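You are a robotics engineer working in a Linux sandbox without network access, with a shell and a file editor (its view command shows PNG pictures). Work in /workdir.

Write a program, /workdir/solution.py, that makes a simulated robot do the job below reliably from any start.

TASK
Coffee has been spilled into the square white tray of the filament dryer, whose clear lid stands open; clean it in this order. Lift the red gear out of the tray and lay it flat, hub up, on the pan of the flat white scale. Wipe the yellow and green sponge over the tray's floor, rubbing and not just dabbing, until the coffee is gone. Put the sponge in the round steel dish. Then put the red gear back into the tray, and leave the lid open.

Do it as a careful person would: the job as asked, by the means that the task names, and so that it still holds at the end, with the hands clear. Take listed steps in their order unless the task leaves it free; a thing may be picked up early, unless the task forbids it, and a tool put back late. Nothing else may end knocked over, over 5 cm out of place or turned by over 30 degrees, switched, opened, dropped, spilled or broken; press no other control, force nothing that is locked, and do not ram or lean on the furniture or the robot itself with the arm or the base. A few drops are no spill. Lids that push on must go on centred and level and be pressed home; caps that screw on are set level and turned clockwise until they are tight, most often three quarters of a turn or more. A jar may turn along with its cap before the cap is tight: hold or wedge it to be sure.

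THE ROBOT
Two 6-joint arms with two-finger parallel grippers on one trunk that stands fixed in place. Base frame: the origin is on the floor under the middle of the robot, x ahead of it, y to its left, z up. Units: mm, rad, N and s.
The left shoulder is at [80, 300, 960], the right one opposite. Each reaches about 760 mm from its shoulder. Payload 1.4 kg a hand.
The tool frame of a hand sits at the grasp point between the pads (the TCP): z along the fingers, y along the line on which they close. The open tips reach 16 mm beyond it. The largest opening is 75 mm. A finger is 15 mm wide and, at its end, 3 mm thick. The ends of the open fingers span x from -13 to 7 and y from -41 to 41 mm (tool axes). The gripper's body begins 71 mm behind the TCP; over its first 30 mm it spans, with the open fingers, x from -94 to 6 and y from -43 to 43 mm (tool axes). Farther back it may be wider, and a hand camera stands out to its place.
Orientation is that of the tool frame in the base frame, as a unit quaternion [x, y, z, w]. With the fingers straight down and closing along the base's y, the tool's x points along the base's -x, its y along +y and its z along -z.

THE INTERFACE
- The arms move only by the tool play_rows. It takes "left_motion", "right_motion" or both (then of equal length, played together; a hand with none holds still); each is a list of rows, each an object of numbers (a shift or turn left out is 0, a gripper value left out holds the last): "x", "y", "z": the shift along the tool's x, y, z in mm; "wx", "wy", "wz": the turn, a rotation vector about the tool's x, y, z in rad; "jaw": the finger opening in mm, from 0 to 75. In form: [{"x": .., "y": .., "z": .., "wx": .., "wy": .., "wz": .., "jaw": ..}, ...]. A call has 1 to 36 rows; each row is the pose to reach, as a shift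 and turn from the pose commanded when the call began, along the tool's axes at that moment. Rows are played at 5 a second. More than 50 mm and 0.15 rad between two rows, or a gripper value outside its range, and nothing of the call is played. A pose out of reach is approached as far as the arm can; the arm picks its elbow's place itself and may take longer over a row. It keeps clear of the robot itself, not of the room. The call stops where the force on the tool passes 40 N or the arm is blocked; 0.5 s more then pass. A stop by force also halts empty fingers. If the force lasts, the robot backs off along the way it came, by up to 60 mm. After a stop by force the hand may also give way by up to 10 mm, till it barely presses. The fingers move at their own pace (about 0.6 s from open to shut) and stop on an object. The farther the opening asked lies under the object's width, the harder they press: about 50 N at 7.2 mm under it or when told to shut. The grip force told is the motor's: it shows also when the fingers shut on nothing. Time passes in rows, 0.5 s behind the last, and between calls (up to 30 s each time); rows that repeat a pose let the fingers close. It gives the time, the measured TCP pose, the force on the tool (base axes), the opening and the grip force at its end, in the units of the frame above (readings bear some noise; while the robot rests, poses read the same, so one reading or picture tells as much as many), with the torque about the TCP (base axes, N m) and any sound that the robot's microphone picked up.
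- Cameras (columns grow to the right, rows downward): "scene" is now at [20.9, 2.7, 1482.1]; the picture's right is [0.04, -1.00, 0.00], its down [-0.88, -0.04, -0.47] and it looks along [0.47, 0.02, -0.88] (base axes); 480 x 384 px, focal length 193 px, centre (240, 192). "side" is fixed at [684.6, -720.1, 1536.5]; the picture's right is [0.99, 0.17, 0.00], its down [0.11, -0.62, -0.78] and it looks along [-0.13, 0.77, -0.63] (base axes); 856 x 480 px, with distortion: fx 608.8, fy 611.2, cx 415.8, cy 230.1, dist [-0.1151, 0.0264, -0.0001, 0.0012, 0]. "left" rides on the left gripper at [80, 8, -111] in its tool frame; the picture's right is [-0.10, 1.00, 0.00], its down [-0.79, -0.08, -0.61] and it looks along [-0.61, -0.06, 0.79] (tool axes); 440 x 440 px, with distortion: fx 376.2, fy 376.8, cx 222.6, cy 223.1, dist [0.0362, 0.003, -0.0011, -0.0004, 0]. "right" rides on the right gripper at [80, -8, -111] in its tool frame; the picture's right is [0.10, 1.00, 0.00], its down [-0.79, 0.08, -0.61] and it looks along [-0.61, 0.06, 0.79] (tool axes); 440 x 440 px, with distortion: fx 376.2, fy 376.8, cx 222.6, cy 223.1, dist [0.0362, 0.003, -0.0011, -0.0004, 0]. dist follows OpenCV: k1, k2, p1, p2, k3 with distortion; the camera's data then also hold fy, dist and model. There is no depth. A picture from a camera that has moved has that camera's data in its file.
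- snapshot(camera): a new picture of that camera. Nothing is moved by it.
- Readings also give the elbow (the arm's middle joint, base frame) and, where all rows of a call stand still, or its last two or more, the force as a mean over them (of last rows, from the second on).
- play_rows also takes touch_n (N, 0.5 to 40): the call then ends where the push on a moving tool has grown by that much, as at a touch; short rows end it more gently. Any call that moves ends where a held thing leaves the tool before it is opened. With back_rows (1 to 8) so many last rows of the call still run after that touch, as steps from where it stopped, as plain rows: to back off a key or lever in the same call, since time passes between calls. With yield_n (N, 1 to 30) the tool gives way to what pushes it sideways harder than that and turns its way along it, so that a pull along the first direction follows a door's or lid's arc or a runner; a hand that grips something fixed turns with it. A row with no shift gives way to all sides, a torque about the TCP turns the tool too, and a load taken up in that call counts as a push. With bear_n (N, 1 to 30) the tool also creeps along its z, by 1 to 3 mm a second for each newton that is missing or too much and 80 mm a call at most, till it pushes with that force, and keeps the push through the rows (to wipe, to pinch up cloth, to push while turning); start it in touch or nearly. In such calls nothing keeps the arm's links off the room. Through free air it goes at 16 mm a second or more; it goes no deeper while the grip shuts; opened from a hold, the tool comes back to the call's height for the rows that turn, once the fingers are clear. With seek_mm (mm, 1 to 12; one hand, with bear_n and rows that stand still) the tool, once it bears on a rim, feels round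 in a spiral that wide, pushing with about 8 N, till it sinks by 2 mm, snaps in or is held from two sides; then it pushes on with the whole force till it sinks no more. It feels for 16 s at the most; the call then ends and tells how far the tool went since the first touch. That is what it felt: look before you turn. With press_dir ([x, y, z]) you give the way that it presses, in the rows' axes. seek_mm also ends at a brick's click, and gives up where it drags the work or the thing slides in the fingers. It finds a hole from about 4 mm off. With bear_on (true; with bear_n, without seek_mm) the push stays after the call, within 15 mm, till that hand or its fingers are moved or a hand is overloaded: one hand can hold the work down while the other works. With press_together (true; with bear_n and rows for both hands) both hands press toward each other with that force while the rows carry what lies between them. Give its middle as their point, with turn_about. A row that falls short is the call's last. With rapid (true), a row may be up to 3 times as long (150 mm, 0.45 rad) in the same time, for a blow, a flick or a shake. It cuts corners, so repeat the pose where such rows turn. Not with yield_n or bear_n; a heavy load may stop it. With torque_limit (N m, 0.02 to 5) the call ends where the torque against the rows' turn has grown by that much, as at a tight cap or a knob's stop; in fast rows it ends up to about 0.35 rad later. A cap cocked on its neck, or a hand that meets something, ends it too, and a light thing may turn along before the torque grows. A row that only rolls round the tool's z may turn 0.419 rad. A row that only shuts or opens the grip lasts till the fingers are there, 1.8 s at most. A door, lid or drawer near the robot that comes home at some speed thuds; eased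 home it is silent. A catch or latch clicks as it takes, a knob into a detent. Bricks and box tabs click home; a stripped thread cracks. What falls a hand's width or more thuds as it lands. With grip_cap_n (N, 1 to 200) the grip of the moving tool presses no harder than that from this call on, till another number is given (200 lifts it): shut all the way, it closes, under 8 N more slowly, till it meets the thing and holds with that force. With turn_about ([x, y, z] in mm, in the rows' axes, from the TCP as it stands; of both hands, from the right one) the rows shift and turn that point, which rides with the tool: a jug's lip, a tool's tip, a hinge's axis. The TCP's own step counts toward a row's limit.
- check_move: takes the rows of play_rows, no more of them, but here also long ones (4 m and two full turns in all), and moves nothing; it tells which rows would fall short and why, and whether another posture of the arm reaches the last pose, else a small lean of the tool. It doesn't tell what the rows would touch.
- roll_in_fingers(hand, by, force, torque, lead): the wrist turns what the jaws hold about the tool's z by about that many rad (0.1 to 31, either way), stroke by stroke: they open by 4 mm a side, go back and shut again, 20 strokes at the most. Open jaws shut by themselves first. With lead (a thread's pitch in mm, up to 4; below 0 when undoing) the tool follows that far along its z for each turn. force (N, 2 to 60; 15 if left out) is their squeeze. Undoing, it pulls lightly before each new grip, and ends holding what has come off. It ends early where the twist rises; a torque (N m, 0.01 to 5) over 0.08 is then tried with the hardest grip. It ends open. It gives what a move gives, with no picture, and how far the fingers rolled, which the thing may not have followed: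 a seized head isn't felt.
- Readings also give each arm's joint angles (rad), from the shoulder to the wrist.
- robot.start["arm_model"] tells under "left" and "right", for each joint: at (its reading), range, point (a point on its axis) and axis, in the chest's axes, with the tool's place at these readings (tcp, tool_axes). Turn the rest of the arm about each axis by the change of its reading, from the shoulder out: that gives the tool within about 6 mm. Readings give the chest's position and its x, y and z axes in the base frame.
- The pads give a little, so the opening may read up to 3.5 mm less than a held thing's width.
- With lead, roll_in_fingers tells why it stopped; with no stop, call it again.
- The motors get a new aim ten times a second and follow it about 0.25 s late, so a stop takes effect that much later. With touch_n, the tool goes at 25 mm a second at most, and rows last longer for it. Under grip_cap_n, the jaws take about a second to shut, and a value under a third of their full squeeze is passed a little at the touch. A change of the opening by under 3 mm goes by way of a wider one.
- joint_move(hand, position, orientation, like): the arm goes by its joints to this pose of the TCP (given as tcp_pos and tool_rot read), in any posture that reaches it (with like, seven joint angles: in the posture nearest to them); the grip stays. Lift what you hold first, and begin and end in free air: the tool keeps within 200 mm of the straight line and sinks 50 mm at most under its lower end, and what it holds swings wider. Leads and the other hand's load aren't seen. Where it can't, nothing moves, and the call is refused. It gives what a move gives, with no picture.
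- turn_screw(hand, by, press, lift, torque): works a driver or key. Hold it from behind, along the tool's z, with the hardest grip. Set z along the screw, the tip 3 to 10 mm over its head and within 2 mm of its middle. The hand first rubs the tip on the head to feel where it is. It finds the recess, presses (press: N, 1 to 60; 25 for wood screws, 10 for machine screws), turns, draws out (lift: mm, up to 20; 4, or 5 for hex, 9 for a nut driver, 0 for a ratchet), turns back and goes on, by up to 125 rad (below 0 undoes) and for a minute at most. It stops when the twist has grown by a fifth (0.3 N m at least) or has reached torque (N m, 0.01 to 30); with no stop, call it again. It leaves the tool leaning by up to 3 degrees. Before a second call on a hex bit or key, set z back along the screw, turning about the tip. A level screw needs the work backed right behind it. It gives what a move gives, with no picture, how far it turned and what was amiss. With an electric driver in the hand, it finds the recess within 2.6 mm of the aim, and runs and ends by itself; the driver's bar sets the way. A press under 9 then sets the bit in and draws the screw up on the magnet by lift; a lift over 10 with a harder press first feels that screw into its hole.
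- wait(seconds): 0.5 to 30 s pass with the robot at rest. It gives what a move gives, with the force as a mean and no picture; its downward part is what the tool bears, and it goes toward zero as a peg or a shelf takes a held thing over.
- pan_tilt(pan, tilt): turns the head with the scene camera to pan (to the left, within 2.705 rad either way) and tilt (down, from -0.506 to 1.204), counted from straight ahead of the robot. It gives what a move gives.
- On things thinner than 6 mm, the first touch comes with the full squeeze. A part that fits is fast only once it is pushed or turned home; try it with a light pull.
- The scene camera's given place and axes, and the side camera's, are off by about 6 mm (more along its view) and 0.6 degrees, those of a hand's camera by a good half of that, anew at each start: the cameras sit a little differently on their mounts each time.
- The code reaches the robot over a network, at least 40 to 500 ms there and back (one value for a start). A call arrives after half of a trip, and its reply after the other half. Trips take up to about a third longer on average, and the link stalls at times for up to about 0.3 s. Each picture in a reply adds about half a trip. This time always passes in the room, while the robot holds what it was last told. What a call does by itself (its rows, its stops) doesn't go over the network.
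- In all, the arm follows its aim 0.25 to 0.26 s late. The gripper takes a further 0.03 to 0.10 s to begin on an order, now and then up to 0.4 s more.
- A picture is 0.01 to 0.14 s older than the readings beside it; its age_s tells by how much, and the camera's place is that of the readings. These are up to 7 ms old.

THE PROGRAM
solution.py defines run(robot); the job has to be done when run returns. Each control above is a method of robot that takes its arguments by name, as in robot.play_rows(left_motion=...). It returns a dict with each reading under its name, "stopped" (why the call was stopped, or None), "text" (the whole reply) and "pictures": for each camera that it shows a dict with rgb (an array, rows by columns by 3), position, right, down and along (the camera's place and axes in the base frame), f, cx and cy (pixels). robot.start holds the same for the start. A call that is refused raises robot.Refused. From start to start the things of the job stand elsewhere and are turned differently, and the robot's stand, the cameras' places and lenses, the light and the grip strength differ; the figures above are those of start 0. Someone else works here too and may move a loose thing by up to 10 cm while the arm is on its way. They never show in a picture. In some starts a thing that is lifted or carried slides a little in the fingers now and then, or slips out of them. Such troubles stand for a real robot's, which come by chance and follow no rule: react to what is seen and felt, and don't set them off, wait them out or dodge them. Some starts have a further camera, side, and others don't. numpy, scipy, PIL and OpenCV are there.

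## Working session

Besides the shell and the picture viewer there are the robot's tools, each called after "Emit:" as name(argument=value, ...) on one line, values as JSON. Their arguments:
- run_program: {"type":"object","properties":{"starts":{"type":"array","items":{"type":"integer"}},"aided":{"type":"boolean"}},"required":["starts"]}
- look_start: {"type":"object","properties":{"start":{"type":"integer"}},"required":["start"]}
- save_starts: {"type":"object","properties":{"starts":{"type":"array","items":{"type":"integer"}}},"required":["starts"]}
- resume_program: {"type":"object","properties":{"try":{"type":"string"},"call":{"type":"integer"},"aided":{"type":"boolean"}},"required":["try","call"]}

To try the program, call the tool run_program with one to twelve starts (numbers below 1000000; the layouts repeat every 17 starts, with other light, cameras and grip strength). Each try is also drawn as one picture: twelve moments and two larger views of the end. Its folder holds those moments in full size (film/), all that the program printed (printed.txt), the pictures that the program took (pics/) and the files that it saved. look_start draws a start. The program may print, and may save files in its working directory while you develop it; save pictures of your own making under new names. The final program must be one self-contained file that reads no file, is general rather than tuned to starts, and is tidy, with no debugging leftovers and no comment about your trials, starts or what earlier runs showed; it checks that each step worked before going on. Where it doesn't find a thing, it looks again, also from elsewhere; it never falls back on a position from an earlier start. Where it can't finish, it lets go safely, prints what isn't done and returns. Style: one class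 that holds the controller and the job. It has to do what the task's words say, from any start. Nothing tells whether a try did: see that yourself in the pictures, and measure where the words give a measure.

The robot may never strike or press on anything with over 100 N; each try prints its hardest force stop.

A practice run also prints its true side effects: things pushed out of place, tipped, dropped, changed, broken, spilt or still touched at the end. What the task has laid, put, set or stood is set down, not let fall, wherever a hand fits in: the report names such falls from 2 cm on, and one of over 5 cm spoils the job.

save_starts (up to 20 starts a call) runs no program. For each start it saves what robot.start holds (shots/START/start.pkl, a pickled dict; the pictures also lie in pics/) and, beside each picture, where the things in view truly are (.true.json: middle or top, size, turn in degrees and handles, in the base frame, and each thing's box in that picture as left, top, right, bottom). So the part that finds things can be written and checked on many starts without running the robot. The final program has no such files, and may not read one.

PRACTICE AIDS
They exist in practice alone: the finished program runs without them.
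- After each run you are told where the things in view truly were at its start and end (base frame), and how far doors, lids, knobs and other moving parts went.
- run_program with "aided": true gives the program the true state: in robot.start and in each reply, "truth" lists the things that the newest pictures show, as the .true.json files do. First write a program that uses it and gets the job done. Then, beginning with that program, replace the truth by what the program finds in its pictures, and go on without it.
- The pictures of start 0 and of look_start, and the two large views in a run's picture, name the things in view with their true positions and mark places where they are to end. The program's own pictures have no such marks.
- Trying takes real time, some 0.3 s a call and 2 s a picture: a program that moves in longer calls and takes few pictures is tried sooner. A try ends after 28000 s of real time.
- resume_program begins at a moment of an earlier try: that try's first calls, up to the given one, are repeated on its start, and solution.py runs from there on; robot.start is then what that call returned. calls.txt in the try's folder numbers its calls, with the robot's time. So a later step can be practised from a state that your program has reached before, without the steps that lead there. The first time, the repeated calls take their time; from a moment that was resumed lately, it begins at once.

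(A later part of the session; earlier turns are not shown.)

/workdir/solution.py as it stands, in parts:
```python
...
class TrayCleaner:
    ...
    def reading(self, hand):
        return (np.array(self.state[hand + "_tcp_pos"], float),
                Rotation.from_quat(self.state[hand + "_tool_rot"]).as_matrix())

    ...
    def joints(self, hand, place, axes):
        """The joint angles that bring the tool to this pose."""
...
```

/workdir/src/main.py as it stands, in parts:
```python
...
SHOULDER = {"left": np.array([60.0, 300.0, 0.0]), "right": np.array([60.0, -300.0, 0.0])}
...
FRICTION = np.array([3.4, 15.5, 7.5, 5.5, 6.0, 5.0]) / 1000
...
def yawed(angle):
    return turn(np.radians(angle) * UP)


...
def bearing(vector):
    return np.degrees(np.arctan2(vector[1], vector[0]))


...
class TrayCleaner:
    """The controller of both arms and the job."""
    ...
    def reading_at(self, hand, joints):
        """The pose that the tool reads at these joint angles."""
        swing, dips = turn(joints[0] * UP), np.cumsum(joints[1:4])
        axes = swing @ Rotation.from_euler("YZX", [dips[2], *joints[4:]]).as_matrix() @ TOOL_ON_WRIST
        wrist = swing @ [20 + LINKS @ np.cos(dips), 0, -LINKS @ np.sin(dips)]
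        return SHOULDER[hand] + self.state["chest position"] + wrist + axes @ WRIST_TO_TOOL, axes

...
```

Emit:
run_program(starts=[30028,30021])

```text
start 30028: the program crashed; ended at 230 s after 143 calls; force stops 0; side effects: none; picture: runs/021_start30028/film.png
truly, at the start (base frame, mm): printed gear middle [636.0, 134.0, 818.0], turned -45.0 degrees; parts scale pan top [462.0, 186.0, 778.0], turned -45.0 degrees; sponge middle [646.0, -194.0, 776.0]; marble dish middle [795.0, -107.0, 781.0], turned 125.0 degrees; dryer chamber top [636.0, 71.0, 809.0], turned -45.0 degrees; parts scale tare button middle [427.0, 74.0, 779.0], slid to -0.0 (shut 0.0, open 2.0); parts scale middle [449.0, 173.0, 769.0], turned -45.0 degrees; filament dryer switch middle [517.0, 51.0, 785.0], turned to -12.0 degrees (shut -12.0, open 12.0); printed bearing block middle [467.0, 382.0, 771.0], turned -45.0 degrees
truly, at the end (base frame, mm): printed gear middle [472.0, 184.0, 787.0], turned -37.0 degrees; parts scale pan top [462.0, 186.0, 778.0], turned -45.0 degrees; sponge middle [646.0, -194.0, 776.0]; marble dish middle [795.0, -107.0, 781.0], turned 125.0 degrees; dryer chamber top [636.0, 71.0, 809.0], turned -45.0 degrees; printed bearing block middle [467.0, 382.0, 771.0], turned -45.0 degrees; filament spool middle [322.0, 534.0, 782.0], turned -25.0 degrees; parts scale middle [449.0, 173.0, 769.0], turned -45.0 degrees; parts scale tare button middle [427.0, 74.0, 779.0], slid to -0.0 (shut 0.0, open 2.0); print key middle [590.0, 413.0, 790.0], slid to -0.0 (shut 0.0, open 2.0); printer stop key middle [614.0, 388.0, 790.0], slid to -0.0 (shut 0.0, open 2.0); build plate middle [594.0, 523.0, 847.0], turned -45.0 degrees; glue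 stick middle [414.0, 647.0, 808.0], turned -45.0 degrees; bed carriage middle [594.0, 523.0, 836.0], slid to 0.0 (shut 0.0, open 130.0); print head middle [637.0, 566.0, 1017.0], slid to 0.0 (shut -60.0, open 60.0); print head cable middle [667.0, 492.0, 1094.0]
truly, parts that move: parts scale tare button slides from 0 (shut) to 2 (open) mm: -0 at the start, -0 to -0 on the way, -0 at the end; filament dryer switch turns from -12 (shut) to 12 (open) degrees: -12 at the start, -12 to -12 on the way, -12 at the end; print key slides from 0 (shut) to 2 (open) mm: -0 at the start, -0 to -0 on the way, -0 at the end; printer stop key slides from 0 (shut) to 2 (open) mm: -0 at the start, -0 to -0 on the way, -0 at the end; bed carriage slides from 0 (shut) to 130 (open) mm: 0 at the start, 0 to 0 on the way, 0 at the end; print head slides from -60 (shut) to 60 (open) mm: 0 at the start, 0 to 0 on the way, 0 at the end; filament dryer lid turns from 0 (shut) to 105 (open) degrees: 105 at the start, 105 to 105 on the way, 105 at the end; turntable switch turns from -12 (shut) to 12 (open) degrees: -12 at the start, -12 to -12 on the way, -12 at the end
tilt 44 off 0 not taken 35.4
tilt 44 off -3 not taken 35.4
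tilt 44 off 3 not taken 35.4
tilt 44 off -5 not taken 35.4
tilt 44 off 5 not taken 35.4
tilt 44 off 7 not taken 35.4
tilt 44 off -7 not taken 35.4
tilt 20 off -5 a -9.0 u -0.1 open 14.8 after 14.8 (array([ 0.,  1., -0.]), array([-0.9,  1.1,  0.3]), np.float64(0.88))
tilt 20 off 5 a 2.6 u -0.2 open 15.1 after 15.1 (array([-0.,  2., -0.]), array([-0.4, -0.2, -0.2]), np.float64(0.96))
Traceback (most recent call last):
  File "solution.py", line 1183, in run
    finally: c.save()
             ~~~~~~^^
  File "solution.py", line 1160, in save
    _pickle.dump({k: v for k, v in self.__dict__.items() if k not in ('robot', 'state', 'log', 'lines')}, open('state.pkl', 'wb'))
    ~~~~~~~~~~~~^^^^^^^^^^^^^^^^^^^^^^^^^^^^^^^^^^^^^^^^^^^^^^^^^^^^^^^^^^^^^^^^^^^^^^^^^^^^^^^^^^^^^^^^^^^^^^^^^^^^^^^^^^^^^^^^^^
AttributeError: Can't get local object 'experiment.<locals>.<lambda>'

start 30021: the program crashed; ended at 418 s after 311 calls; force stops 0; side effects: none; picture: runs/021_start30021/film.png
truly, at the start (base frame, mm): printed gear middle [601.0, 99.0, 818.0], turned -45.0 degrees; parts scale pan top [426.0, 151.0, 778.0], turned -45.0 degrees; sponge middle [531.0, -153.0, 776.0]; marble dish middle [700.0, -225.0, 781.0], turned 123.0 degrees; dryer chamber top [601.0, 35.0, 809.0], turned -45.0 degrees; printed bearing block middle [431.0, 346.0, 771.0], turned -45.0 degrees; print key middle [554.0, 378.0, 790.0], slid to -0.0 (shut 0.0, open 2.0); parts scale middle [414.0, 138.0, 769.0], turned -45.0 degrees; printer stop key middle [579.0, 353.0, 790.0], slid to -0.0 (shut 0.0, open 2.0); build plate middle [559.0, 488.0, 847.0], turned -45.0 degrees; filament spool middle [286.0, 499.0, 782.0], turned -25.0 degrees; bed carriage middle [559.0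, 488.0, 836.0], slid to 0.0 (shut 0.0, open 130.0); parts scale tare button middle [392.0, 38.0, 779.0], slid to -0.0 (shut 0.0, open 2.0); glue stick middle [378.0, 612.0, 808.0], turned -45.0 degrees; filament printer middle [624.0, 522.0, 943.0], turned -45.0 degrees; print head middle [601.0, 531.0, 1017.0], slid to 0.0 (shut -60.0, open 60.0)
truly, at the end (base frame, mm): printed gear middle [429.0, 152.0, 787.0], turned -74.0 degrees; parts scale pan top [426.0, 151.0, 778.0], turned -45.0 degrees; sponge middle [531.0, -153.0, 776.0]; marble dish middle [700.0, -225.0, 781.0], turned 123.0 degrees; dryer chamber top [601.0, 35.0, 809.0], turned -45.0 degrees; printed bearing block middle [431.0, 346.0, 771.0], turned -45.0 degrees; filament spool middle [286.0, 499.0, 782.0], turned -25.0 degrees; parts scale middle [414.0, 138.0, 769.0], turned -45.0 degrees; build plate middle [559.0, 488.0, 847.0], turned -45.0 degrees; bed carriage middle [559.0, 488.0, 836.0], slid to 0.0 (shut 0.0, open 130.0); glue stick middle [378.0, 612.0, 808.0], turned -45.0 degrees; parts scale tare button middle [392.0, 38.0, 779.0], slid to -0.0 (shut 0.0, open 2.0); print head middle [601.0, 531.0, 1017.0], slid to 0.0 (shut -60.0, open 60.0); print head cable middle [632.0, 456.0, 1094.0]; filament tube middle [582.0, 548.0, 1114.0]; printer gantry middle [611.0, 572.0, 1027.0], slid to 0.0 (shut 0.0, open 135.0)
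truly, parts that move: print key slides from 0 (shut) to 2 (open) mm: -0 at the start, -0 to -0 on the way, -0 at the end; printer stop key slides from 0 (shut) to 2 (open) mm: -0 at the start, -0 to -0 on the way, -0 at the end; bed carriage slides from 0 (shut) to 130 (open) mm: 0 at the start, 0 to 0 on the way, 0 at the end; parts scale tare button slides from 0 (shut) to 2 (open) mm: -0 at the start, -0 to -0 on the way, -0 at the end; print head slides from -60 (shut) to 60 (open) mm: 0 at the start, 0 to 0 on the way, 0 at the end; printer switch turns from -12 (shut) to 12 (open) degrees: -12 at the start, -12 to -12 on the way, -12 at the end; filament dryer lid turns from 0 (shut) to 105 (open) degrees: 105 at the start, 105 to 105 on the way, 105 at the end; turntable switch turns from -12 (shut) to 12 (open) degrees: -12 at the start, -12 to -12 on the way, -12 at the end
tilt 44 off 0 a 0.7 u 3.0 open 14.5 after 14.5 (array([-0.,  1., -0.]), array([-0.6,  2.1,  0. ]), np.float64(0.93))
tilt 44 off -3 a -3.4 u 2.7 open 14.7 after 14.7 (array([-0.,  1.,  0.]), array([-0. , -0.7, -0.1]), np.float64(0.93))
tilt 44 off 3 a 2.8 u 2.8 open 15.0 after 15.0 (array([-1.,  1., -0.]), array([-1.3, -1.8,  1.1]), np.float64(0.9))
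tilt 44 off -5 a -5.0 u 2.7 open 14.6 after 14.6 (array([-0.,  1.,  0.]), array([-0.6, -2.1,  0.7]), np.float64(1.0))
tilt 44 off 5 a 4.8 u 2.8 open 14.8 after 14.8 (array([-0.,  1., -0.]), array([-1. , -2. ,  0.6]), np.float64(0.9))
tilt 44 off 7 a 7.4 u 2.6 open 14.7 after 14.7 (array([-1., -0.,  0.]), array([-0.8, -1.2,  0.2]), np.float64(0.97))
tilt 44 off -7 not taken 0.0
tilt 20 off -5 a -8.3 u 1.4 open 14.5 after 14.5 (array([-1.,  1.,  0.]), array([-0.7, -0.4,  0. ]), np.float64(0.92))
tilt 20 off 5 a 0.2 u 1.4 open 14.8 after 14.6 (array([ 0.,  1., -0.]), array([-0.1,  1.1, -0.1]), np.float64(0.96))
Traceback (most recent call last):
  File "solution.py", line 1183, in run
    finally: c.save()
             ~~~~~~^^
  File "solution.py", line 1160, in save
    _pickle.dump({k: v for k, v in self.__dict__.items() if k not in ('robot', 'state', 'log', 'lines')}, open('state.pkl', 'wb'))
    ~~~~~~~~~~~~^^^^^^^^^^^^^^^^^^^^^^^^^^^^^^^^^^^^^^^^^^^^^^^^^^^^^^^^^^^^^^^^^^^^^^^^^^^^^^^^^^^^^^^^^^^^^^^^^^^^^^^^^^^^^^^^^^
AttributeError: Can't get local object 'experiment.<locals>.<lambda>'
```

```bash
cd /workdir; cut -c1-200 runs/021_start30028/log.txt | sed -n 26,90p
```

```text
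21 snap scene find<nearest
    find sponge [649.5,-192.9,760.]
22 29.4s l register<survey to [582.,163.,944.] d 334.00 err [-0.8,2.1,-0.1] 0.60 F [-6.8,1.7,-0.9] jaw 75.10 0.10 bend 0.57 
23 snap left register<survey
    calibrate_mount [-0.8,1.7,0.5]
    fit_tray 0.74
    register [-3.1,6.1,4.1] [0.1,-2.9,0.3]
24 37.0s l park<survey to [287.,326.,964.] d 330.00 err [0.8,-0.3,1.9] 0.40 F [2.5,-0.2,0.9] jaw 75.10 0.10 bend 1.61 
25 snap scene on_pan<put_gear
    spot_pan None
26 snap scene find<nearest
    find gear [639.9,138.5,809.]
    best_pose 70.76 [634.2,141.8,834.7] head -30.00 tilt 38.00 gap 15.74 bend 0.64
27 42.6s l take_gear<put_gear to [631.,143.,890.] d 396.00 err [-1.5,-0.2,1.2] 0.40 F [-1.6,0.8,0.8] jaw 36.20 0.00 bend 0.49 
28 snap left follow_gear<take_gear
    measure [636.1,138.9,809.9] [-0.,0.1,-0.] 0.57 tool [43.8,-0.5,69.3]
29 45.1s l take_gear<put_gear to [630.,142.,858.] d 34.00 err [1.2,-1.1,0.1] 0.10 F [-1.5,0.9,2.2] jaw 36.20 0.00 bend 0.61 
30 46.8s l take_gear<put_gear to [630.,142.,858.] d 2.00 err [2.5,0.3,1.1] 0.40 F [4.2,-1.4,0.2] jaw 36.20 0.00 bend 0.62 
31 48.4s l take_gear<put_gear to [630.,142.,858.] d 3.00 err [-1.8,0.4,-4.6] 0.50 F [7.,-2.,-0.3] jaw 36.20 0.10 bend 0.65 
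32 50.0s l take_gear<put_gear to [630.,142.,858.] d 5.00 err [-0.6,1.6,-2.1] 0.60 F [-10.6,2.5,-0.7] jaw 36.20 0.00 bend 0.62 
33 snap left follow_gear<take_gear
    measure [635.9,141.6,809.5] [-0.,0.,0.] 0.33 tool [22.8,1.3,40.4]
34 52.2s l take_gear<put_gear to [630.,145.,844.] d 11.00 err [1.,-1.2,8.3] 0.40 F [3.2,-1.6,0.2] jaw 36.20 0.00 bend 0.66 
35 53.8s l take_gear<put_gear to [630.,145.,844.] d 8.00 err [0.3,0.9,-4.8] 0.30 F [-1.7,1.2,1.2] jaw 36.20 0.10 bend 0.68 
36 55.4s l take_gear<put_gear to [630.,145.,844.] d 5.00 err [1.,-1.2,2.3] 0.30 F [5.2,-0.8,-0.9] jaw 36.20 0.10 bend 0.65 
37 snap left follow_gear<take_gear
    measure None
38 57.8s l take_gear<put_gear to [630.,145.,835.] d 11.00 err [-0.3,-0.7,-1.3] 0.20 F [-10.5,3.3,0.] jaw 36.20 0.10 bend 0.71 
39 59.4s l take_gear<put_gear to [630.,144.,834.] d 0.00 err [0.2,0.9,-0.4] 0.00 F [1.6,-0.8,2.9] jaw 36.20 0.10 bend 0.71 
40 snap left follow_gear<take_gear
    measure None
    grip 41 0 14.60 34.60 [631.,144.8,833.5] 
42 snap scene on_pan<lay_gear
    spot_pan None
43 65.1s l rise<carry to [631.,145.,891.] d 58.00 err [1.,0.4,-0.7] 0.20 F [7.9,-1.7,-0.2] jaw 14.60 34.40 bend 0.53 
44 67.7s l carry<lay_gear to [462.,192.,891.] d 176.00 err [-0.8,0.,1.5] 0.20 F [4.2,-1.1,-1.5] jaw 14.60 34.20 bend 1.73 
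45 snap scene on_pan<lay_gear
    spot_pan None
46 snap left set_down<lay_gear
47 71.8s l set_down<lay_gear to [462.,192.,818.] d 75.00 err [-3.7,0.1,-5.1] 1.10 F [0.4,0.1,2.4] jaw 14.60 34.80 bend 1.86 
48 73.8s l touch_down<set_down to [462.,192.,794.] d 19.00 err [6.2,-1.1,6.9] 1.10 F [-2.8,0.8,3.5] jaw 14.60 35.10 bend 1.87 
49 snap left set_down<lay_gear
50 snap scene set_down<lay_gear
    set_down True rest -1.08
51 76.3s l let_go<lay_gear to [468.,191.,801.] d 0.00 err [1.2,-0.3,0.] 0.20 F [-3.4,0.,1.3] jaw 14.60 34.40 bend 1.87 
    grip 52 36.00 35.40 0.10 [469.5,191.,800.9] 
53 80.5s l rise<park to [470.,191.,890.] d 89.00 err [2.6,1.1,0.7] 0.30 F [-2.,-0.8,-3.4] jaw 35.40 0.00 bend 1.72 
54 83.3s l park<let_go to [287.,326.,964.] d 240.00 err [-0.7,-1.7,4.] 0.70 F [0.9,-0.2,-1.] jaw 35.40 0.20 bend 1.61 
55 snap scene find<nearest
    find gear [481.,182.2,778.]
56 snap scene on_pan<lay_gear
    spot_pan None
#### tilt 44 off 0
57 snap scene find<nearest
    find gear [481.1,182.4,778.]
58 88.6s l take_gear<experiment to [474.,189.,890.] d 244.00 err [1.9,-2.5,-2.2] 0.30 F [-5.5,0.8,0.7] jaw 35.40 0.10 bend 1.72 
59 snap left follow_gear<take_gear
    measure None
    grip 60 36.00 35.40 0.00 [475.9,187.,888.1] 
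61 93.8s l park<let_go to [287.,326.,964.] d 247.00 err [0.,0.8,2.1] 0.40 F [2.4,-0.1,-1.4] jaw 35.40 0.20 bend 1.61 
#### tilt 44 off -3
62 snap scene find<nearest
    find gear [481.,182.2,778.]
63 97.5s l take_gear<experiment to [474.,189.,890.] d 244.00 err [-1.2,0.2,-3.7] 0.80 F [-3.5,1.9,1.1] jaw 35.40 0.10 bend 1.73 
64 snap left follow_gear<take_gear
```

```bash
cd /workdir; cut -c1-200 runs/021_start30021/log.txt | sed -n 26,110p
```

```text
17 snap left register<survey
    calibrate_mount [3.8,0.2,-4.5]
    fit_tray 0.74
    register [6.4,7.1,-9.5] [1.6,3.7,-2.2]
18 23.5s l park<survey to [296.,327.,950.] d 330.00 err [-1.2,-2.,2.6] 0.20 F [4.2,-2.4,2.3] jaw 75.00 0.00 bend 1.70 
19 snap scene on_pan<put_gear
    spot_pan [435.5,147.,778.] 44.00
20 snap scene find<nearest
    find gear [608.5,94.4,809.]
    best_pose 33.51 [604.7,98.2,835.5] head -45.00 tilt 28.00 gap 22.76 bend 0.69
21 28.1s l take_gear<put_gear to [601.,101.,890.] d 384.00 err [0.4,-1.2,-5.8] 0.30 F [-10.1,3.8,-2.8] jaw 35.90 0.10 bend 0.55 
22 snap left follow_gear<take_gear
    measure [608.4,96.1,812.] [-0.,0.1,0.] 0.54 tool [27.3,2.1,67.5]
23 29.9s l take_gear<put_gear to [605.,100.,861.] d 24.00 err [-1.9,0.9,-5.1] 1.20 F [7.9,-3.3,1.3] jaw 35.90 0.10 bend 0.60 
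24 31.3s l take_gear<put_gear to [605.,100.,861.] d 6.00 err [0.1,0.5,7.3] 0.40 F [1.9,-0.1,-0.9] jaw 35.90 0.10 bend 0.57 
25 32.7s l take_gear<put_gear to [605.,100.,861.] d 7.00 err [1.4,-1.,4.6] 0.10 F [4.6,-2.7,0.7] jaw 35.90 0.10 bend 0.58 
26 34.1s l take_gear<put_gear to [605.,100.,861.] d 5.00 err [0.9,2.1,-2.9] 0.50 F [8.4,-2.,0.6] jaw 35.90 0.00 bend 0.61 
27 snap left follow_gear<take_gear
    measure [609.9,96.9,811.] [-0.2,0.2,0.] 0.53 tool [15.6,-0.6,44.4]
28 35.7s l take_gear<put_gear to [606.,101.,846.] d 11.00 err [2.6,-2.3,9.] 0.70 F [3.4,-1.,1.6] jaw 35.90 0.00 bend 0.62 
29 37.1s l take_gear<put_gear to [606.,101.,846.] d 10.00 err [-1.6,0.8,-8.6] 0.40 F [-2.1,-0.3,0.5] jaw 35.90 0.10 bend 0.68 
30 38.5s l take_gear<put_gear to [606.,101.,846.] d 9.00 err [-0.4,-0.2,5.2] 0.20 F [2.3,-1.1,-0.4] jaw 35.90 0.00 bend 0.64 
31 39.9s l take_gear<put_gear to [606.,101.,846.] d 5.00 err [-1.5,1.2,-5.3] 0.60 F [-6.4,3.,-0.6] jaw 35.90 0.10 bend 0.66 
32 snap left follow_gear<take_gear
    measure [608.8,98.3,809.3] [-0.2,0.2,-0.] 0.39 tool [9.8,0.6,30.8]
33 41.5s l take_gear<put_gear to [605.,102.,836.] d 5.00 err [0.8,-1.,2.9] 0.50 F [8.3,-2.2,1.3] jaw 35.90 0.00 bend 0.66 
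34 42.9s l take_gear<put_gear to [606.,101.,839.] d 0.00 err [-2.9,0.9,1.9] 0.60 F [-5.4,1.6,-1.1] jaw 35.90 0.10 bend 0.66 
35 snap left follow_gear<take_gear
    measure [608.3,97.4,809.7] [-0.3,0.1,0.] 0.28 tool [7.8,0.6,30.7]
    grip 36 0 14.50 29.40 [604.3,102.7,840.3] 
37 snap scene on_pan<lay_gear
    spot_pan [435.5,147.,778.] 44.00
38 48.5s l rise<carry to [604.,103.,898.] d 58.00 err [1.9,-0.5,7.1] 0.70 F [6.1,-1.1,2.7] jaw 0.00 13.60 bend 0.49 stopped in row 6 (left hand): the held thing left the tool; the commanded p
39 50.0s l let_go<put_gear to [606.,102.,905.] d 0.00 err [0.,0.,-0.1] 0.00 F [4.3,-1.,1.6] jaw 0.00 13.30 bend 0.49 
    grip 40 36.00 35.90 0.10 [604.6,102.9,899.9] 
41 54.5s l park<let_go to [296.,327.,950.] d 384.00 err [-1.5,1.,1.8] 0.50 F [2.8,-0.4,0.6] jaw 35.90 0.10 bend 1.70 
42 snap scene on_pan<put_gear
    spot_pan [435.5,147.,778.] 44.00
43 snap scene find<nearest
    find gear [609.9,95.8,809.]
    best_pose 34.00 [606.1,99.6,835.5] head -45.00 tilt 28.00 gap 20.79 bend 0.68
44 59.4s l take_gear<put_gear to [603.,103.,890.] d 386.00 err [-1.7,-0.5,-5.5] 0.60 F [-11.3,3.3,-2.6] jaw 35.90 0.00 bend 0.54 
45 snap left follow_gear<take_gear
    measure [608.8,97.3,811.3] [-0.1,0.1,-0.] 0.53 tool [26.,2.3,69.3]
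46 61.2s l take_gear<put_gear to [605.,101.,860.] d 25.00 err [0.5,-0.2,2.1] 0.70 F [-1.2,-0.2,2.3] jaw 35.90 0.00 bend 0.57 
47 snap left follow_gear<take_gear
    measure [609.8,96.9,809.8] [-0.3,0.1,-0.] 0.53 tool [18.6,0.3,49.]
48 63.0s l take_gear<put_gear to [606.,101.,845.] d 17.00 err [-1.4,1.,-1.8] 0.80 F [7.8,-3.,0.] jaw 35.90 0.00 bend 0.64 
49 64.4s l take_gear<put_gear to [606.,101.,845.] d 3.00 err [0.2,-0.9,3.5] 0.30 F [-1.8,1.5,-0.9] jaw 35.90 0.00 bend 0.63 
50 snap left follow_gear<take_gear
    measure [609.1,97.3,810.6] [-0.2,0.2,0.] 0.47 tool [14.4,0.3,35.6]
51 66.2s l take_gear<put_gear to [605.,101.,837.] d 12.00 err [1.5,0.6,2.] 0.20 F [7.,-2.5,0.2] jaw 35.90 0.00 bend 0.67 
52 67.6s l take_gear<put_gear to [607.,102.,839.] d 0.00 err [-2.1,0.7,-1.2] 0.70 F [-6.,1.1,-1.1] jaw 35.90 0.10 bend 0.67 
53 snap left follow_gear<take_gear
    measure [609.1,100.1,809.9] [-0.5,0.5,-0.] 0.40 tool [8.8,1.7,26.9]
    grip 54 0 14.60 27.90 [602.4,104.2,838.9] 
55 snap scene on_pan<lay_gear
    spot_pan [435.5,147.,778.] 44.00
56 72.4s l rise<carry to [602.,104.,896.] d 57.00 err [2.8,-0.5,7.9] 0.50 F [-11.1,3.1,-3.8] jaw 14.60 28.30 bend 0.48 
57 73.8s l rise<carry to [602.,104.,896.] d 8.00 err [-2.7,0.2,-11.1] 1.30 F [8.3,-2.8,0.] jaw 14.60 28.40 bend 0.54 
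58 75.2s l rise<carry to [602.,104.,896.] d 11.00 err [1.9,0.1,14.2] 0.90 F [-7.4,1.8,-2.6] jaw 14.60 28.90 bend 0.49 
59 76.6s l rise<carry to [602.,104.,896.] d 14.00 err [-4.1,0.6,-22.4] 1.90 F [4.3,-1.1,1.] jaw 14.60 28.40 bend 0.57 
60 snap scene on_pan<lay_gear
    spot_pan [435.5,147.,778.] 44.00
61 78.9s l rise<carry to [598.,105.,896.] d 22.00 err [-0.3,0.1,-3.3] 0.20 F [-4.1,1.8,-2.1] jaw 14.60 28.70 bend 0.53 
62 81.4s l carry<lay_gear to [429.,151.,896.] d 175.00 err [-1.,2.7,-5.4] 0.70 F [4.7,-1.,-0.2] jaw 14.60 28.40 bend 1.70 
63 snap scene on_pan<lay_gear
    spot_pan [433.,147.4,778.] 46.00
64 snap left set_down<lay_gear
65 84.3s l set_down<lay_gear to [429.,151.,823.] d 68.00 err [-1.6,-0.9,-4.3] 0.90 F [0.1,0.6,2.4] jaw 14.60 28.30 bend 1.84 
66 86.1s l touch_down<set_down to [429.,151.,799.] d 20.00 err [4.1,-1.4,4.9] 0.30 F [0.1,-0.6,5.5] jaw 14.60 28.10 bend 1.86 
67 87.7s l touch_down<set_down to [429.,151.,791.] d 14.00 err [10.1,-5.4,12.3] 1.90 F [0.3,-0.3,9.4] jaw 14.60 28.80 bend 1.86 
68 snap left set_down<lay_gear
69 snap scene set_down<lay_gear
    set_down True rest -3.71
70 89.4s l let_go<lay_gear to [439.,146.,803.] d 0.00 err [0.1,-0.8,1.2] 0.00 F [-4.9,2.3,2.8] jaw 14.60 28.70 bend 1.86 
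    grip 71 36.00 35.80 0.10 [439.1,144.9,804.5] 
72 93.0s l rise<park to [439.,145.,890.] d 86.00 err [2.4,-0.6,0.3] 0.10 F [0.9,0.2,-2.7] jaw 35.70 0.00 bend 1.68 
73 95.8s l park<let_go to [296.,327.,950.] d 241.00 err [-0.1,-1.4,3.2] 0.50 F [1.2,-0.6,-0.7] jaw 35.70 0.00 bend 1.70 
74 snap scene find<nearest
    find gear [450.3,145.2,778.]
75 snap scene on_pan<lay_gear
    spot_pan [435.5,147.,778.] 44.00
#### tilt 44 off 0
76 snap scene find<nearest
```

```bash
cd /workdir; nproc; cat > dev/replay.py <<'E'
import sys,pickle,os,numpy as np,runpy,tempfile
# replay.py RUN : replays the logged replies and stores commanded / reached joints of each send
def main(run):
    run=os.path.abspath('runs/'+run);L=pickle.load(open(run+'/log.pkl','rb'))
    M=runpy.run_path(run+'/solution.py');G=M['run'].__globals__
    class R:
        start=L[0][1];n=0
        class Refused(Exception):pass
        def __getattr__(s,k):
            def f(**a):
                R.n+=1;return L[R.n][1]
            return f
    D=G['Debug'];out=[];base=G['TrayCleaner'].send
    def J(c,h,p,A): return c.joints(h,p+c.offset[h],A@c.twist[h])
    def send(c,h,aims,jaw):
        q0=J(c,h,*c.reading(h));a0=J(c,h,*c.aim[h]);r0=np.array(c.state[h+'_joint angles']);ok=base(c,h,aims,jaw)
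        out.append(dict(n=c.n,hand=h,where=c.where,q0=q0,a0=a0,aims=np.array([J(c,h,*a) for a in aims]),q1=J(c,h,*c.reading(h)),ok=ok,r0=r0,r1=np.array(c.state[h+'_joint angles']),held=c.held[h] is not None,trim=c.trim[h].copy(),drag=c.drag[h].copy()));return ok
    D.send=send;D.save=lambda s:None
    os.chdir(tempfile.mkdtemp());M['run'](R())
    pickle.dump(out,open(run+'/sends.pkl','wb'))
for r in sys.argv[1:]:
    os.chdir('/workdir');main(r)
E
time (ls runs | grep -E '^(019|020|021)_' | OMP_NUM_THREADS=1 OPENBLAS_NUM_THREADS=1 xargs -P 4 -n 1 python dev/replay.py 2>&1 | sort | uniq -c | head)
```

```text
2
     20 All steps are done.
      1 Stopped: the gear lies where the hand can't get at it. Not done: lay the gear on the scale; wipe the tray clean; put the sponge in the dish; put the gear back into the tray; check the result.
      1 Stopped: the left hand did not manage its step. Not done: lay the gear on the scale; wipe the tray clean; put the sponge in the dish; put the gear back into the tray; check the result.
      1 tilt 20 off -5 a -8.3 u 1.4 open 14.5 after 14.5 (array([-1.,  1.,  0.]), array([-0.7, -0.4,  0. ]), np.float64(0.92))
      1 tilt 20 off -5 a -9.0 u -0.1 open 14.8 after 14.8 (array([ 0.,  1., -0.]), array([-0.9,  1.1,  0.3]), np.float64(0.88))
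      1 tilt 20 off 5 a 0.2 u 1.4 open 14.8 after 14.6 (array([ 0.,  1., -0.]), array([-0.1,  1.1, -0.1]), np.float64(0.96))
      1 tilt 20 off 5 a 2.6 u -0.2 open 15.1 after 15.1 (array([-0.,  2., -0.]), array([-0.4, -0.2, -0.2]), np.float64(0.96))
      1 tilt 44 off -3 a -3.4 u 2.7 open 14.7 after 14.7 (array([-0.,  1.,  0.]), array([-0. , -0.7, -0.1]), np.float64(0.93))
      1 tilt 44 off -3 not taken 35.4
      1 tilt 44 off -5 a -5.0 u 2.7 open 14.6 after 14.6 (array([-0.,  1.,  0.]), array([-0.6, -2.1,  0.7]), np.float64(1.0))
real	5m33.942s
user	9m42.871s
sys	0m51.036s
```

```bash
cd /workdir; cat > dev/lag.py <<'E'
import sys,glob,pickle,numpy as np
np.set_printoptions(precision=1,suppress=True,linewidth=200)
for f in sorted(glob.glob('runs/'+sys.argv[1]+'/sends.pkl')):
    S=pickle.load(open(f,'rb'))
    for h in ('left','right'):
        X=[s for s in S if s['hand']==h and s['ok'] and not any(k in s['where'] for k in ('rub','touch','let_go<')) ]
        if len(X)<8: continue
        o=f[5:19]+' '+h[0]
        for j in range(6):
            lag=np.array([s['aims'][-1][j]-s['q1'][j] for s in X])*1e3
            mv=np.array([s['q1'][j]-s['q0'][j] for s in X])*1e3
            last=np.array([s['aims'][-1][j]-s['aims'][-4][j] if len(s['aims'])>3 else 0 for s in X])*1e3
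            k=(abs(mv)>8)&(np.sign(last)==np.sign(mv))
            if k.sum()<4: o+=' |      --      ';continue
            A=np.c_[np.sign(mv[k]),np.ones(k.sum())];w=np.linalg.lstsq(A,lag[k],rcond=None)[0]
            o+=' | %4.1f %+4.1f ±%3.1f'%(*w,(lag[k]-A@w).std())
        print(o)
E
python dev/lag.py '0*'; python - <<'E'
import pickle,numpy as np
np.set_printoptions(precision=0,suppress=True,linewidth=200)
S=pickle.load(open('/workdir/runs/021_start30021/sends.pkl','rb'))
for s in S:
    if 21<=s['n']<=62: print(s['n'],'cmd-q0',(s['aims'][-1]-s['q0'])[1:4]*1e3,'moved',(s['q1']-s['q0'])[1:4]*1e3,'lag',(s['aims'][-1]-s['q1'])[1:4]*1e3,'drag',s['drag'][1:4]*1e3,'trim',s['trim'],'raw',(s['r1']-s['r0'])[1:4]*1e3)
E
```

```text
019_start30006 l |  2.4 -0.6 ±2.6 | 12.2 -1.1 ±6.9 |  5.7 +1.0 ±10.9 |  4.1 -1.1 ±7.5 |  3.4 -0.7 ±1.6 |  6.5 +0.8 ±2.4
019_start30006 r |  2.9 +0.9 ±1.6 | 13.2 -0.7 ±3.9 |  6.5 -0.2 ±6.0 |  6.6 -2.4 ±4.8 |  3.8 -2.4 ±3.6 |  3.0 -0.2 ±2.2
019_start30007 l |  4.8 +1.3 ±2.1 | 10.1 -3.5 ±3.4 |  7.3 +2.4 ±5.5 |  7.3 -3.7 ±5.2 |  1.8 -0.4 ±1.4 |  5.5 +2.2 ±3.2
019_start30007 r |  3.5 -1.1 ±1.9 | 10.2 +0.9 ±4.4 |  7.3 -1.7 ±5.0 |  5.4 +1.7 ±4.7 |  0.9 +1.3 ±2.5 |  5.6 -3.6 ±1.6
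019_start30008 l |  4.3 -0.4 ±2.3 | 11.2 +1.4 ±4.5 |  6.6 -3.8 ±7.7 |  4.0 +1.1 ±5.4 |  2.8 -0.1 ±2.0 |  6.5 +0.4 ±3.2
019_start30008 r |  3.3 +0.1 ±2.1 | 12.9 -0.6 ±5.2 |  8.3 -0.9 ±7.2 |  6.1 -3.8 ±3.7 |  5.2 +1.9 ±0.9 |  5.4 -2.4 ±3.6
019_start30009 l |  2.7 -0.5 ±2.8 | 12.5 -0.4 ±5.7 |  6.7 -0.6 ±8.4 |  6.1 -0.1 ±6.1 |  4.4 -0.8 ±1.7 |  5.9 -0.2 ±3.7
019_start30009 r |  3.1 +0.6 ±2.3 | 14.8 +0.1 ±5.5 |  5.7 -2.1 ±9.0 | -0.2 -1.2 ±5.6 |  5.6 -1.0 ±1.9 |  2.5 -0.2 ±2.9
019_start30010 l |  3.9 +1.8 ±2.7 | 11.7 -1.9 ±4.8 |  7.7 -0.8 ±7.7 |  6.0 -4.0 ±6.7 |  6.1 -2.2 ±2.4 |  6.4 -0.5 ±1.3
019_start30010 r |  3.4 -0.4 ±2.3 | 12.6 -1.1 ±5.2 |  7.7 -0.9 ±4.6 |  6.4 -4.8 ±5.6 |  2.7 +0.4 ±3.0 |  6.8 -0.7 ±3.0
019_start30011 l |  4.7 +1.8 ±1.9 | 12.8 -1.0 ±4.6 |  5.6 -0.9 ±8.2 |  7.7 -3.6 ±4.8 |  3.5 -2.6 ±2.6 |  3.8 +0.6 ±2.3
019_start30011 r |  4.3 -1.2 ±1.1 | 13.6 +1.6 ±6.4 |  9.0 -6.2 ±9.9 |  6.8 -3.8 ±7.6 |  4.4 -0.5 ±1.9 |  4.8 +0.3 ±2.4
019_start30012 l |  2.8 +0.3 ±2.5 | 10.1 -1.4 ±5.3 |  2.7 +2.3 ±9.9 |  4.1 -2.0 ±5.7 |  5.0 -1.6 ±3.0 |  7.4 -0.2 ±2.1
019_start30012 r |  4.2 -1.1 ±2.6 | 13.6 +0.7 ±5.0 |  7.8 -3.7 ±9.8 |  4.2 +2.2 ±5.9 |  4.4 +2.6 ±1.4 |  6.0 -2.7 ±1.1
019_start30013 l |  3.2 -0.6 ±3.1 |  9.9 -2.4 ±4.4 |  5.4 +0.1 ±7.6 |  4.6 -2.2 ±5.9 |  3.1 -0.0 ±1.8 |  2.9 -0.8 ±3.6
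019_start30013 r |  4.4 +0.1 ±1.9 | 11.5 -1.5 ±4.1 |  6.2 +0.0 ±6.5 |  5.8 -3.7 ±5.0 |  4.3 -0.2 ±4.2 |  4.8 +1.7 ±1.4
019_start30014 l |  2.3 +1.9 ±2.7 |  8.4 +1.8 ±6.1 |  3.2 -1.2 ±7.9 |  3.0 -0.3 ±5.7 |  5.1 -3.8 ±2.1 |  5.9 +2.9 ±3.7
019_start30014 r |  5.5 +1.1 ±3.7 | 14.4 +1.7 ±4.0 | 10.6 -2.8 ±9.7 |  6.8 -2.3 ±7.3 |  5.6 -2.4 ±3.7 |  6.7 -0.5 ±3.6
019_start30015 l |  2.1 -0.6 ±1.8 | 10.7 -0.2 ±2.9 |  8.7 -2.4 ±4.7 |  6.8 -0.2 ±4.5 |  5.2 +0.3 ±1.3 |  4.5 -0.3 ±1.9
019_start30015 r |  4.0 -1.4 ±1.5 | 13.0 -1.1 ±4.7 |  6.9 -1.4 ±5.5 |  5.6 -2.4 ±7.4 |  4.7 +3.4 ±1.8 |  7.6 -2.2 ±2.8
019_start30016 l |  4.1 +0.1 ±2.0 | 10.0 -0.2 ±3.7 | 10.5 -3.5 ±5.7 |  7.0 +0.1 ±4.4 |  3.0 +0.6 ±1.7 |  3.7 +0.1 ±2.3
019_start30016 r |  4.2 -0.7 ±1.3 | 13.9 -0.9 ±3.8 |  8.0 -2.2 ±4.8 |  5.2 -1.9 ±5.0 |  3.9 -0.7 ±3.9 |  4.3 +1.3 ±1.9
019_start30017 l |  3.3 +0.2 ±3.2 | 10.5 +0.5 ±5.2 |  9.7 -5.3 ±7.7 |  7.8 -0.3 ±5.2 |  4.6 -1.4 ±2.5 |  3.1 +0.6 ±3.3
019_start30017 r |  2.6 +0.6 ±2.0 | 12.3 +0.0 ±3.2 | 11.3 -2.8 ±5.0 |  9.2 -0.8 ±4.3 |  4.1 +0.4 ±2.4 |  5.0 -2.6 ±2.8
020_start30018 l |  3.9 +2.1 ±2.6 | 10.6 -0.6 ±4.8 |  9.1 -2.6 ±6.6 |  7.2 -0.2 ±5.7 |  4.3 -2.0 ±1.5 |  4.8 +1.3 ±1.9
020_start30018 r |  3.4 +0.2 ±2.4 | 12.8 -1.1 ±4.6 |  8.3 -1.5 ±8.8 |  6.3 -0.1 ±5.3 |  5.7 +1.8 ±2.5 |  5.0 -0.7 ±2.4
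020_start30019 l |  4.0 +0.8 ±1.3 | 11.1 +1.6 ±4.1 |  8.0 -5.6 ±5.8 |  4.2 +1.2 ±4.3 |  3.7 -0.6 ±2.2 |  5.3 -0.3 ±2.6
020_start30019 r |  3.4 +0.3 ±1.1 | 13.8 -2.0 ±5.9 |  4.5 -0.2 ±8.5 |  3.8 -1.1 ±7.1 |  4.3 -0.7 ±1.5 |  2.9 +0.2 ±3.0
020_start30020 l |  2.0 -1.0 ±2.5 | 11.0 +0.6 ±4.1 | 10.7 -4.5 ±6.0 |  6.9 -1.9 ±5.6 |  3.9 -2.5 ±2.6 |  3.3 +2.3 ±3.6
020_start30020 r |  2.4 -1.3 ±1.8 | 13.2 +1.6 ±5.7 |  5.5 -3.0 ±10.1 |  5.0 -3.5 ±5.1 |  4.6 +1.8 ±1.4 |  4.5 +0.0 ±3.6
020_start30021 l |  3.6 -0.5 ±3.6 | 14.2 +2.9 ±7.0 |  9.0 -4.1 ±10.6 |  6.8 +1.9 ±9.4 |  4.8 -1.9 ±2.5 |  4.2 +0.8 ±2.9
020_start30022 l |  2.5 -1.0 ±3.2 | 10.7 -0.8 ±6.0 |  9.8 -0.0 ±9.5 |  7.8 -3.4 ±7.0 |  6.2 -0.1 ±2.3 |  6.2 +0.6 ±4.2
020_start30022 r |  3.9 -0.6 ±1.1 | 14.8 +0.0 ±4.5 | 11.1 +0.1 ±8.3 |  5.8 -2.8 ±5.2 |  5.8 +1.2 ±2.3 |  4.0 -2.3 ±2.0
020_start30023 l |  4.2 +0.6 ±2.4 | 11.0 -2.1 ±3.4 |  7.1 +1.2 ±4.9 |  6.8 -3.1 ±3.2 |  3.4 -0.4 ±1.4 |  7.2 -1.9 ±1.4
020_start30023 r |  3.0 +1.2 ±1.1 | 12.5 -0.5 ±3.3 |  6.5 -0.6 ±7.6 |  5.6 -1.8 ±5.8 |  3.4 +0.5 ±2.6 |  5.6 -2.6 ±1.6
020_start30027 l |  2.7 -1.5 ±2.6 | 10.7 -1.0 ±4.3 |  8.9 +0.9 ±7.2 |  8.2 -5.0 ±5.4 |  5.8 -0.1 ±1.7 |  3.8 +0.6 ±2.5
020_start30027 r |  3.4 -1.9 ±2.5 | 14.8 -0.4 ±5.9 | 10.1 -3.3 ±11.1 |  5.0 -1.0 ±5.9 |  3.9 -0.2 ±3.9 |  6.6 +0.3 ±2.2
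020_start30028 l |  3.7 +0.3 ±1.9 | 12.6 -0.6 ±7.4 |  1.5 +1.0 ±12.3 |  3.4 +1.0 ±7.0 |  3.3 -2.8 ±2.8 |  3.2 +1.2 ±2.9
020_start30029 l |  4.0 +1.2 ±1.7 | 12.3 -1.0 ±6.4 |  7.5 +1.8 ±8.6 |  6.7 -6.7 ±6.6 |  5.9 -1.3 ±2.5 |  2.9 +3.7 ±2.3
020_start30029 r |  3.4 -0.7 ±1.9 | 14.4 -0.9 ±4.2 |  8.1 -0.2 ±6.1 |  6.7 -4.3 ±4.6 |  3.2 +0.9 ±2.2 |  4.5 +1.1 ±2.2
020_start30031 l |  4.3 -0.0 ±2.6 | 11.6 -1.4 ±4.0 |  8.2 +0.3 ±6.7 |  7.0 -3.7 ±6.0 |  3.9 +0.1 ±1.8 |  5.3 +1.8 ±3.8
020_start30031 r |  4.1 +0.1 ±1.3 | 13.9 +1.7 ±6.2 | 10.1 -3.5 ±9.3 |  2.9 +0.2 ±7.9 |  5.8 +1.8 ±1.6 |  5.9 +0.8 ±2.0
021_start30021 l |  4.2 +0.8 ±2.3 | 10.9 +2.1 ±3.7 |  8.3 -3.9 ±6.2 |  7.0 -6.6 ±6.3 |  4.2 -1.7 ±3.3 |  4.3 -0.8 ±2.7
021_start30028 l |  3.8 -0.4 ±2.3 | 11.2 -1.2 ±4.9 |  7.6 -0.4 ±6.7 |  5.9 -2.4 ±5.6 |  4.9 -1.4 ±3.0 |  6.1 -0.3 ±3.1
21 cmd-q0 [ 1046. -1193.  -291.] moved [ 1027. -1153.  -323.] lag [ 20. -41.  32.] drag [16. -8.  6.] trim [ 2. -0.  1.] raw [ 1030.     0. -1159.]
23 cmd-q0 [ 35.  50. -70.] moved [ 32.  50. -63.] lag [ 4.  0. -7.] drag [16.  8. -6.] trim [1. 0. 4.] raw [28.  0. 58.]
24 cmd-q0 [-19. -28.  13.] moved [-10. -25.  20.] lag [-8. -3. -8.] drag [-16.   8.  -6.] trim [ 2. -0.  7.] raw [ -5.   0. -35.]
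25 cmd-q0 [ -8.  14. -25.] moved [  3.   7. -16.] lag [-11.   7.  -9.] drag [-16.   8.  -6.] trim [ 2. -1.  3.] raw [ 2.  0. 10.]
26 cmd-q0 [-18.  29. -26.] moved [ -1.  29. -22.] lag [-17.   0.  -4.] drag [-16.   8.  -6.] trim [2. 0. 0.] raw [-6.  0. 37.]
28 cmd-q0 [  2.  30. -43.] moved [  1.  14. -34.] lag [  2.  16. -10.] drag [-7.  8. -6.] trim [ 1. -1.  2.] raw [4. 0. 8.]
29 cmd-q0 [ 13.  55. -39.] moved [  4.  56. -40.] lag [10. -1.  1.] drag [14.  8. -6.] trim [-1.  0. -4.] raw [ 5.  0. 53.]
30 cmd-q0 [-16. -45.  37.] moved [-10. -33.  34.] lag [ -6. -11.   2.] drag [-16.  -8.   6.] trim [ 0. -0.  2.] raw [ -7.   0. -39.]
31 cmd-q0 [ 27.  11. -19.] moved [ 14.  12. -12.] lag [14. -1. -7.] drag [16.  8. -6.] trim [ 1. -0. -2.] raw [12.  0. 16.]
33 cmd-q0 [-16.  26. -35.] moved [  3.   6. -14.] lag [-19.  21. -21.] drag [-16.   8.  -6.] trim [ 2. -1.  2.] raw [ 0.  0. 12.]
34 cmd-q0 [  5. -11.  22.] moved [-6. -1. 16.] lag [ 10. -11.   6.] drag [-16.   8.  -6.] trim [ 2. -1.  2.] raw [-5.  0. -3.]
38 cmd-q0 [ -47. -174.  173.] moved [ -43. -163.  165.] lag [ -4. -12.   8.] drag [0. 0. 0.] trim [0. 0. 0.] raw [ -41.    0. -166.]
39 cmd-q0 [-0. -0.  0.] moved [-0.  1. -0.] lag [ 0. -1.  0.] drag [0. 0. 0.] trim [0. 0. 0.] raw [0. 0. 0.]
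41 cmd-q0 [-1026.  1205.   287.] moved [-1016.  1195.   290.] lag [-11.  10.  -3.] drag [-16.   8.   6.] trim [0. 0. 0.] raw [-1019.     0.  1201.]
44 cmd-q0 [ 1046. -1191.  -294.] moved [ 1028. -1166.  -305.] lag [ 17. -26.  11.] drag [16. -8.  6.] trim [ 1. -1. -1.] raw [ 1028.     0. -1166.]
46 cmd-q0 [ 37.  62. -92.] moved [ 31.  31. -61.] lag [  5.  30. -31.] drag [16.  8. -6.] trim [ 2. -0.  2.] raw [35.  0. 26.]
48 cmd-q0 [-16.  75. -85.] moved [ -2.  77. -75.] lag [-14.  -2. -10.] drag [-16.   8.  -6.] trim [ 2. -0.  1.] raw [-4.  0. 79.]
49 cmd-q0 [ -8. -17.  -1.] moved [ -1. -17.   9.] lag [ -7.  -1. -10.] drag [-16.   8.  -6.] trim [ 2. -1.  2.] raw [ -1.   0. -14.]
51 cmd-q0 [ -9.  43. -52.] moved [ -1.  43. -45.] lag [-8.  1. -7.] drag [-16.   8.  -6.] trim [ 2. -0. -0.] raw [ 0.  0. 38.]
52 cmd-q0 [  9. -13.  20.] moved [ 2. -2. 11.] lag [  7. -11.   9.] drag [-16.   8.  -6.] trim [ 2. -0. -0.] raw [0. 0. 4.]
56 cmd-q0 [ -45. -170.  168.] moved [ -33. -184.  180.] lag [-12.  15. -12.] drag [-16.  -8.   6.] trim [ 2. -0. -0.] raw [ -34.    0. -185.]
57 cmd-q0 [-28.  78. -56.] moved [ -2.  69. -37.] lag [-26.   9. -19.] drag [-16.   8.  -6.] trim [ 1. -0. -5.] raw [ 0.  0. 64.]
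58 cmd-q0 [-10. -63.  33.] moved [-16. -58.  36.] lag [ 7. -5. -3.] drag [-16.  -8.   6.] trim [ 2. -0.  2.] raw [-14.   0. -59.]
59 cmd-q0 [ 24.  69. -60.] moved [ 22.  88. -61.] lag [  2. -19.   1.] drag [16.  8. -6.] trim [ 1. -0. -7.] raw [18.  0. 94.]
61 cmd-q0 [-18. -62.  53.] moved [-13. -49.  51.] lag [ -6. -13.   1.] drag [-16.  -8.   6.] trim [ 1. -0. -7.] raw [-11.   0. -52.]
62 cmd-q0 [-754. 1178. -437.] moved [-740. 1171. -417.] lag [-14.   7. -19.] drag [-16.   8.  -6.] trim [ 1. -0. -5.] raw [-741.    0. 1175.]
```

```bash
cd /workdir; cat > dev/lag2.py <<'E'
import sys,glob,pickle,numpy as np
sys.path.insert(0,'src')
from main import *
np.set_printoptions(precision=2,suppress=True,linewidth=200)
rows=[]
for f in sorted(glob.glob('runs/'+sys.argv[1]+'/sends.pkl')):
    S=pickle.load(open(f,'rb'));st=pickle.load(open(f[:-9]+'log.pkl','rb'))[0][1]
    c=TrayCleaner(SimpleNamespace(start=st))
    for s in S:
        if not s['ok'] or any(k in s['where'] for k in ('rub','touch','let_go<')): continue
        h=s['hand'];P=lambda q:c.reading_at(h,q)[0]
        tgt=P(s['aims'][-1]-s['drag'])   # includes trim
        p0,p1=P(s['q0']),P(s['q1']);lv=yawed(bearing(p1-SHOULDER[h]))
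        if s['where'].startswith('take_gear') and p1[2]<850 and p1[2]<p0[2]: continue
        rows.append(dict(run=f[5:19],h=h,n=s['n'],raw=(p1-tgt)@lv,trim=s['trim']@lv,d=(tgt-p0)@lv,bend=s['q1'][2],drag=s['drag'],dq=s['aims'][-1]-s['drag']-s['q0'],raw_dq=(s['r1']-s['r0'])[[0,1,3,4,5,6]]))
pickle.dump(rows,open('v/rows.pkl','wb'))
raw=np.array([r['raw'] for r in rows]);trim=np.array([r['trim'] for r in rows]);d=np.array([r['d'] for r in rows]);bend=np.array([r['bend'] for r in rows]);drag=np.array([r['drag'] for r in rows])/FRICTION
dist=np.linalg.norm(d,axis=1)
for name,k in (('straight small',(bend<.75)&(dist<30)),('straight long',(bend<.75)&(dist>=30)),('bent small',(bend>=.75)&(dist<30)),('bent long',(bend>=.75)&(dist>=30))):
    print(name,k.sum(),'rms raw',np.sqrt((raw[k]**2).mean(0)),'with trim',np.sqrt(((raw+trim)[k]**2).mean(0)),'mean',raw[k].mean(0))
    for ax in range(3):
        A=np.c_[drag[k][:,:5],np.clip(d[k][:,ax],-25,25),trim[k][:,ax],np.ones(k.sum())];w=np.linalg.lstsq(A,raw[k,ax],rcond=None)[0]
        print('   ',ax,'drag',w[:5],'d,trim,1',w[5:],'left',(raw[k,ax]-A@w).std().round(2))
E
python dev/lag2.py '0*'
```

```text
straight small 98 rms raw [1.97 1.09 4.78] with trim [2.22 0.97 6.11] mean [-0.16  0.57  0.29]
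    0 drag [ 0.15  0.38 -1.49 -0.72 -0.23] d,trim,1 [-0.28  0.46 -0.07] left 1.63
    1 drag [ 0.83 -0.11 -0.17 -0.13  0.22] d,trim,1 [-0.27  0.07  0.36] left 0.68
    2 drag [ 0.25 -0.92 -2.13 -0.39 -0.71] d,trim,1 [0.07 0.41 0.83] left 4.11
straight long 261 rms raw [1.45 1.03 3.11] with trim [1.37 1.07 3.15] mean [-0.84  0.09 -1.94]
    0 drag [-0.03 -0.43 -0.86 -0.56  0.04] d,trim,1 [ 0.02 -0.05 -1.13] left 1.08
    1 drag [ 0.78 -0.08 -0.13 -0.35  0.4 ] d,trim,1 [-0.04 -0.41  0.28] left 0.84
    2 drag [ 0.11 -1.02 -1.46 -0.4   0.26] d,trim,1 [-0.02  0.05 -2.35] left 2.25
bent small 139 rms raw [1.88 0.76 2.29] with trim [1.19 0.76 1.8 ] mean [-1.41  0.01 -1.66]
    0 drag [-0.34 -0.32 -0.99 -0.64 -0.16] d,trim,1 [-0.01 -0.6  -0.39] left 0.88
    1 drag [0.58 0.22 0.2  0.22 0.3 ] d,trim,1 [-0.08 -0.51  0.04] left 0.57
    2 drag [-0.37 -1.11 -0.83 -0.36 -0.31] d,trim,1 [-0.   -0.29 -0.53] left 1.02
bent long 510 rms raw [1.67 0.9  2.01] with trim [1.2  1.02 2.46] mean [-1.17  0.08 -0.5 ]
    0 drag [ 0.13 -0.42 -0.31 -0.03 -0.01] d,trim,1 [ 0.   -0.61 -0.61] left 1.02
    1 drag [ 0.65 -0.01 -0.04 -0.    0.37] d,trim,1 [-0.03 -0.14  0.03] left 0.79
    2 drag [ 0.18 -1.54  0.33  0.52  0.13] d,trim,1 [-0.01 -0.19 -0.99] left 1.13
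```

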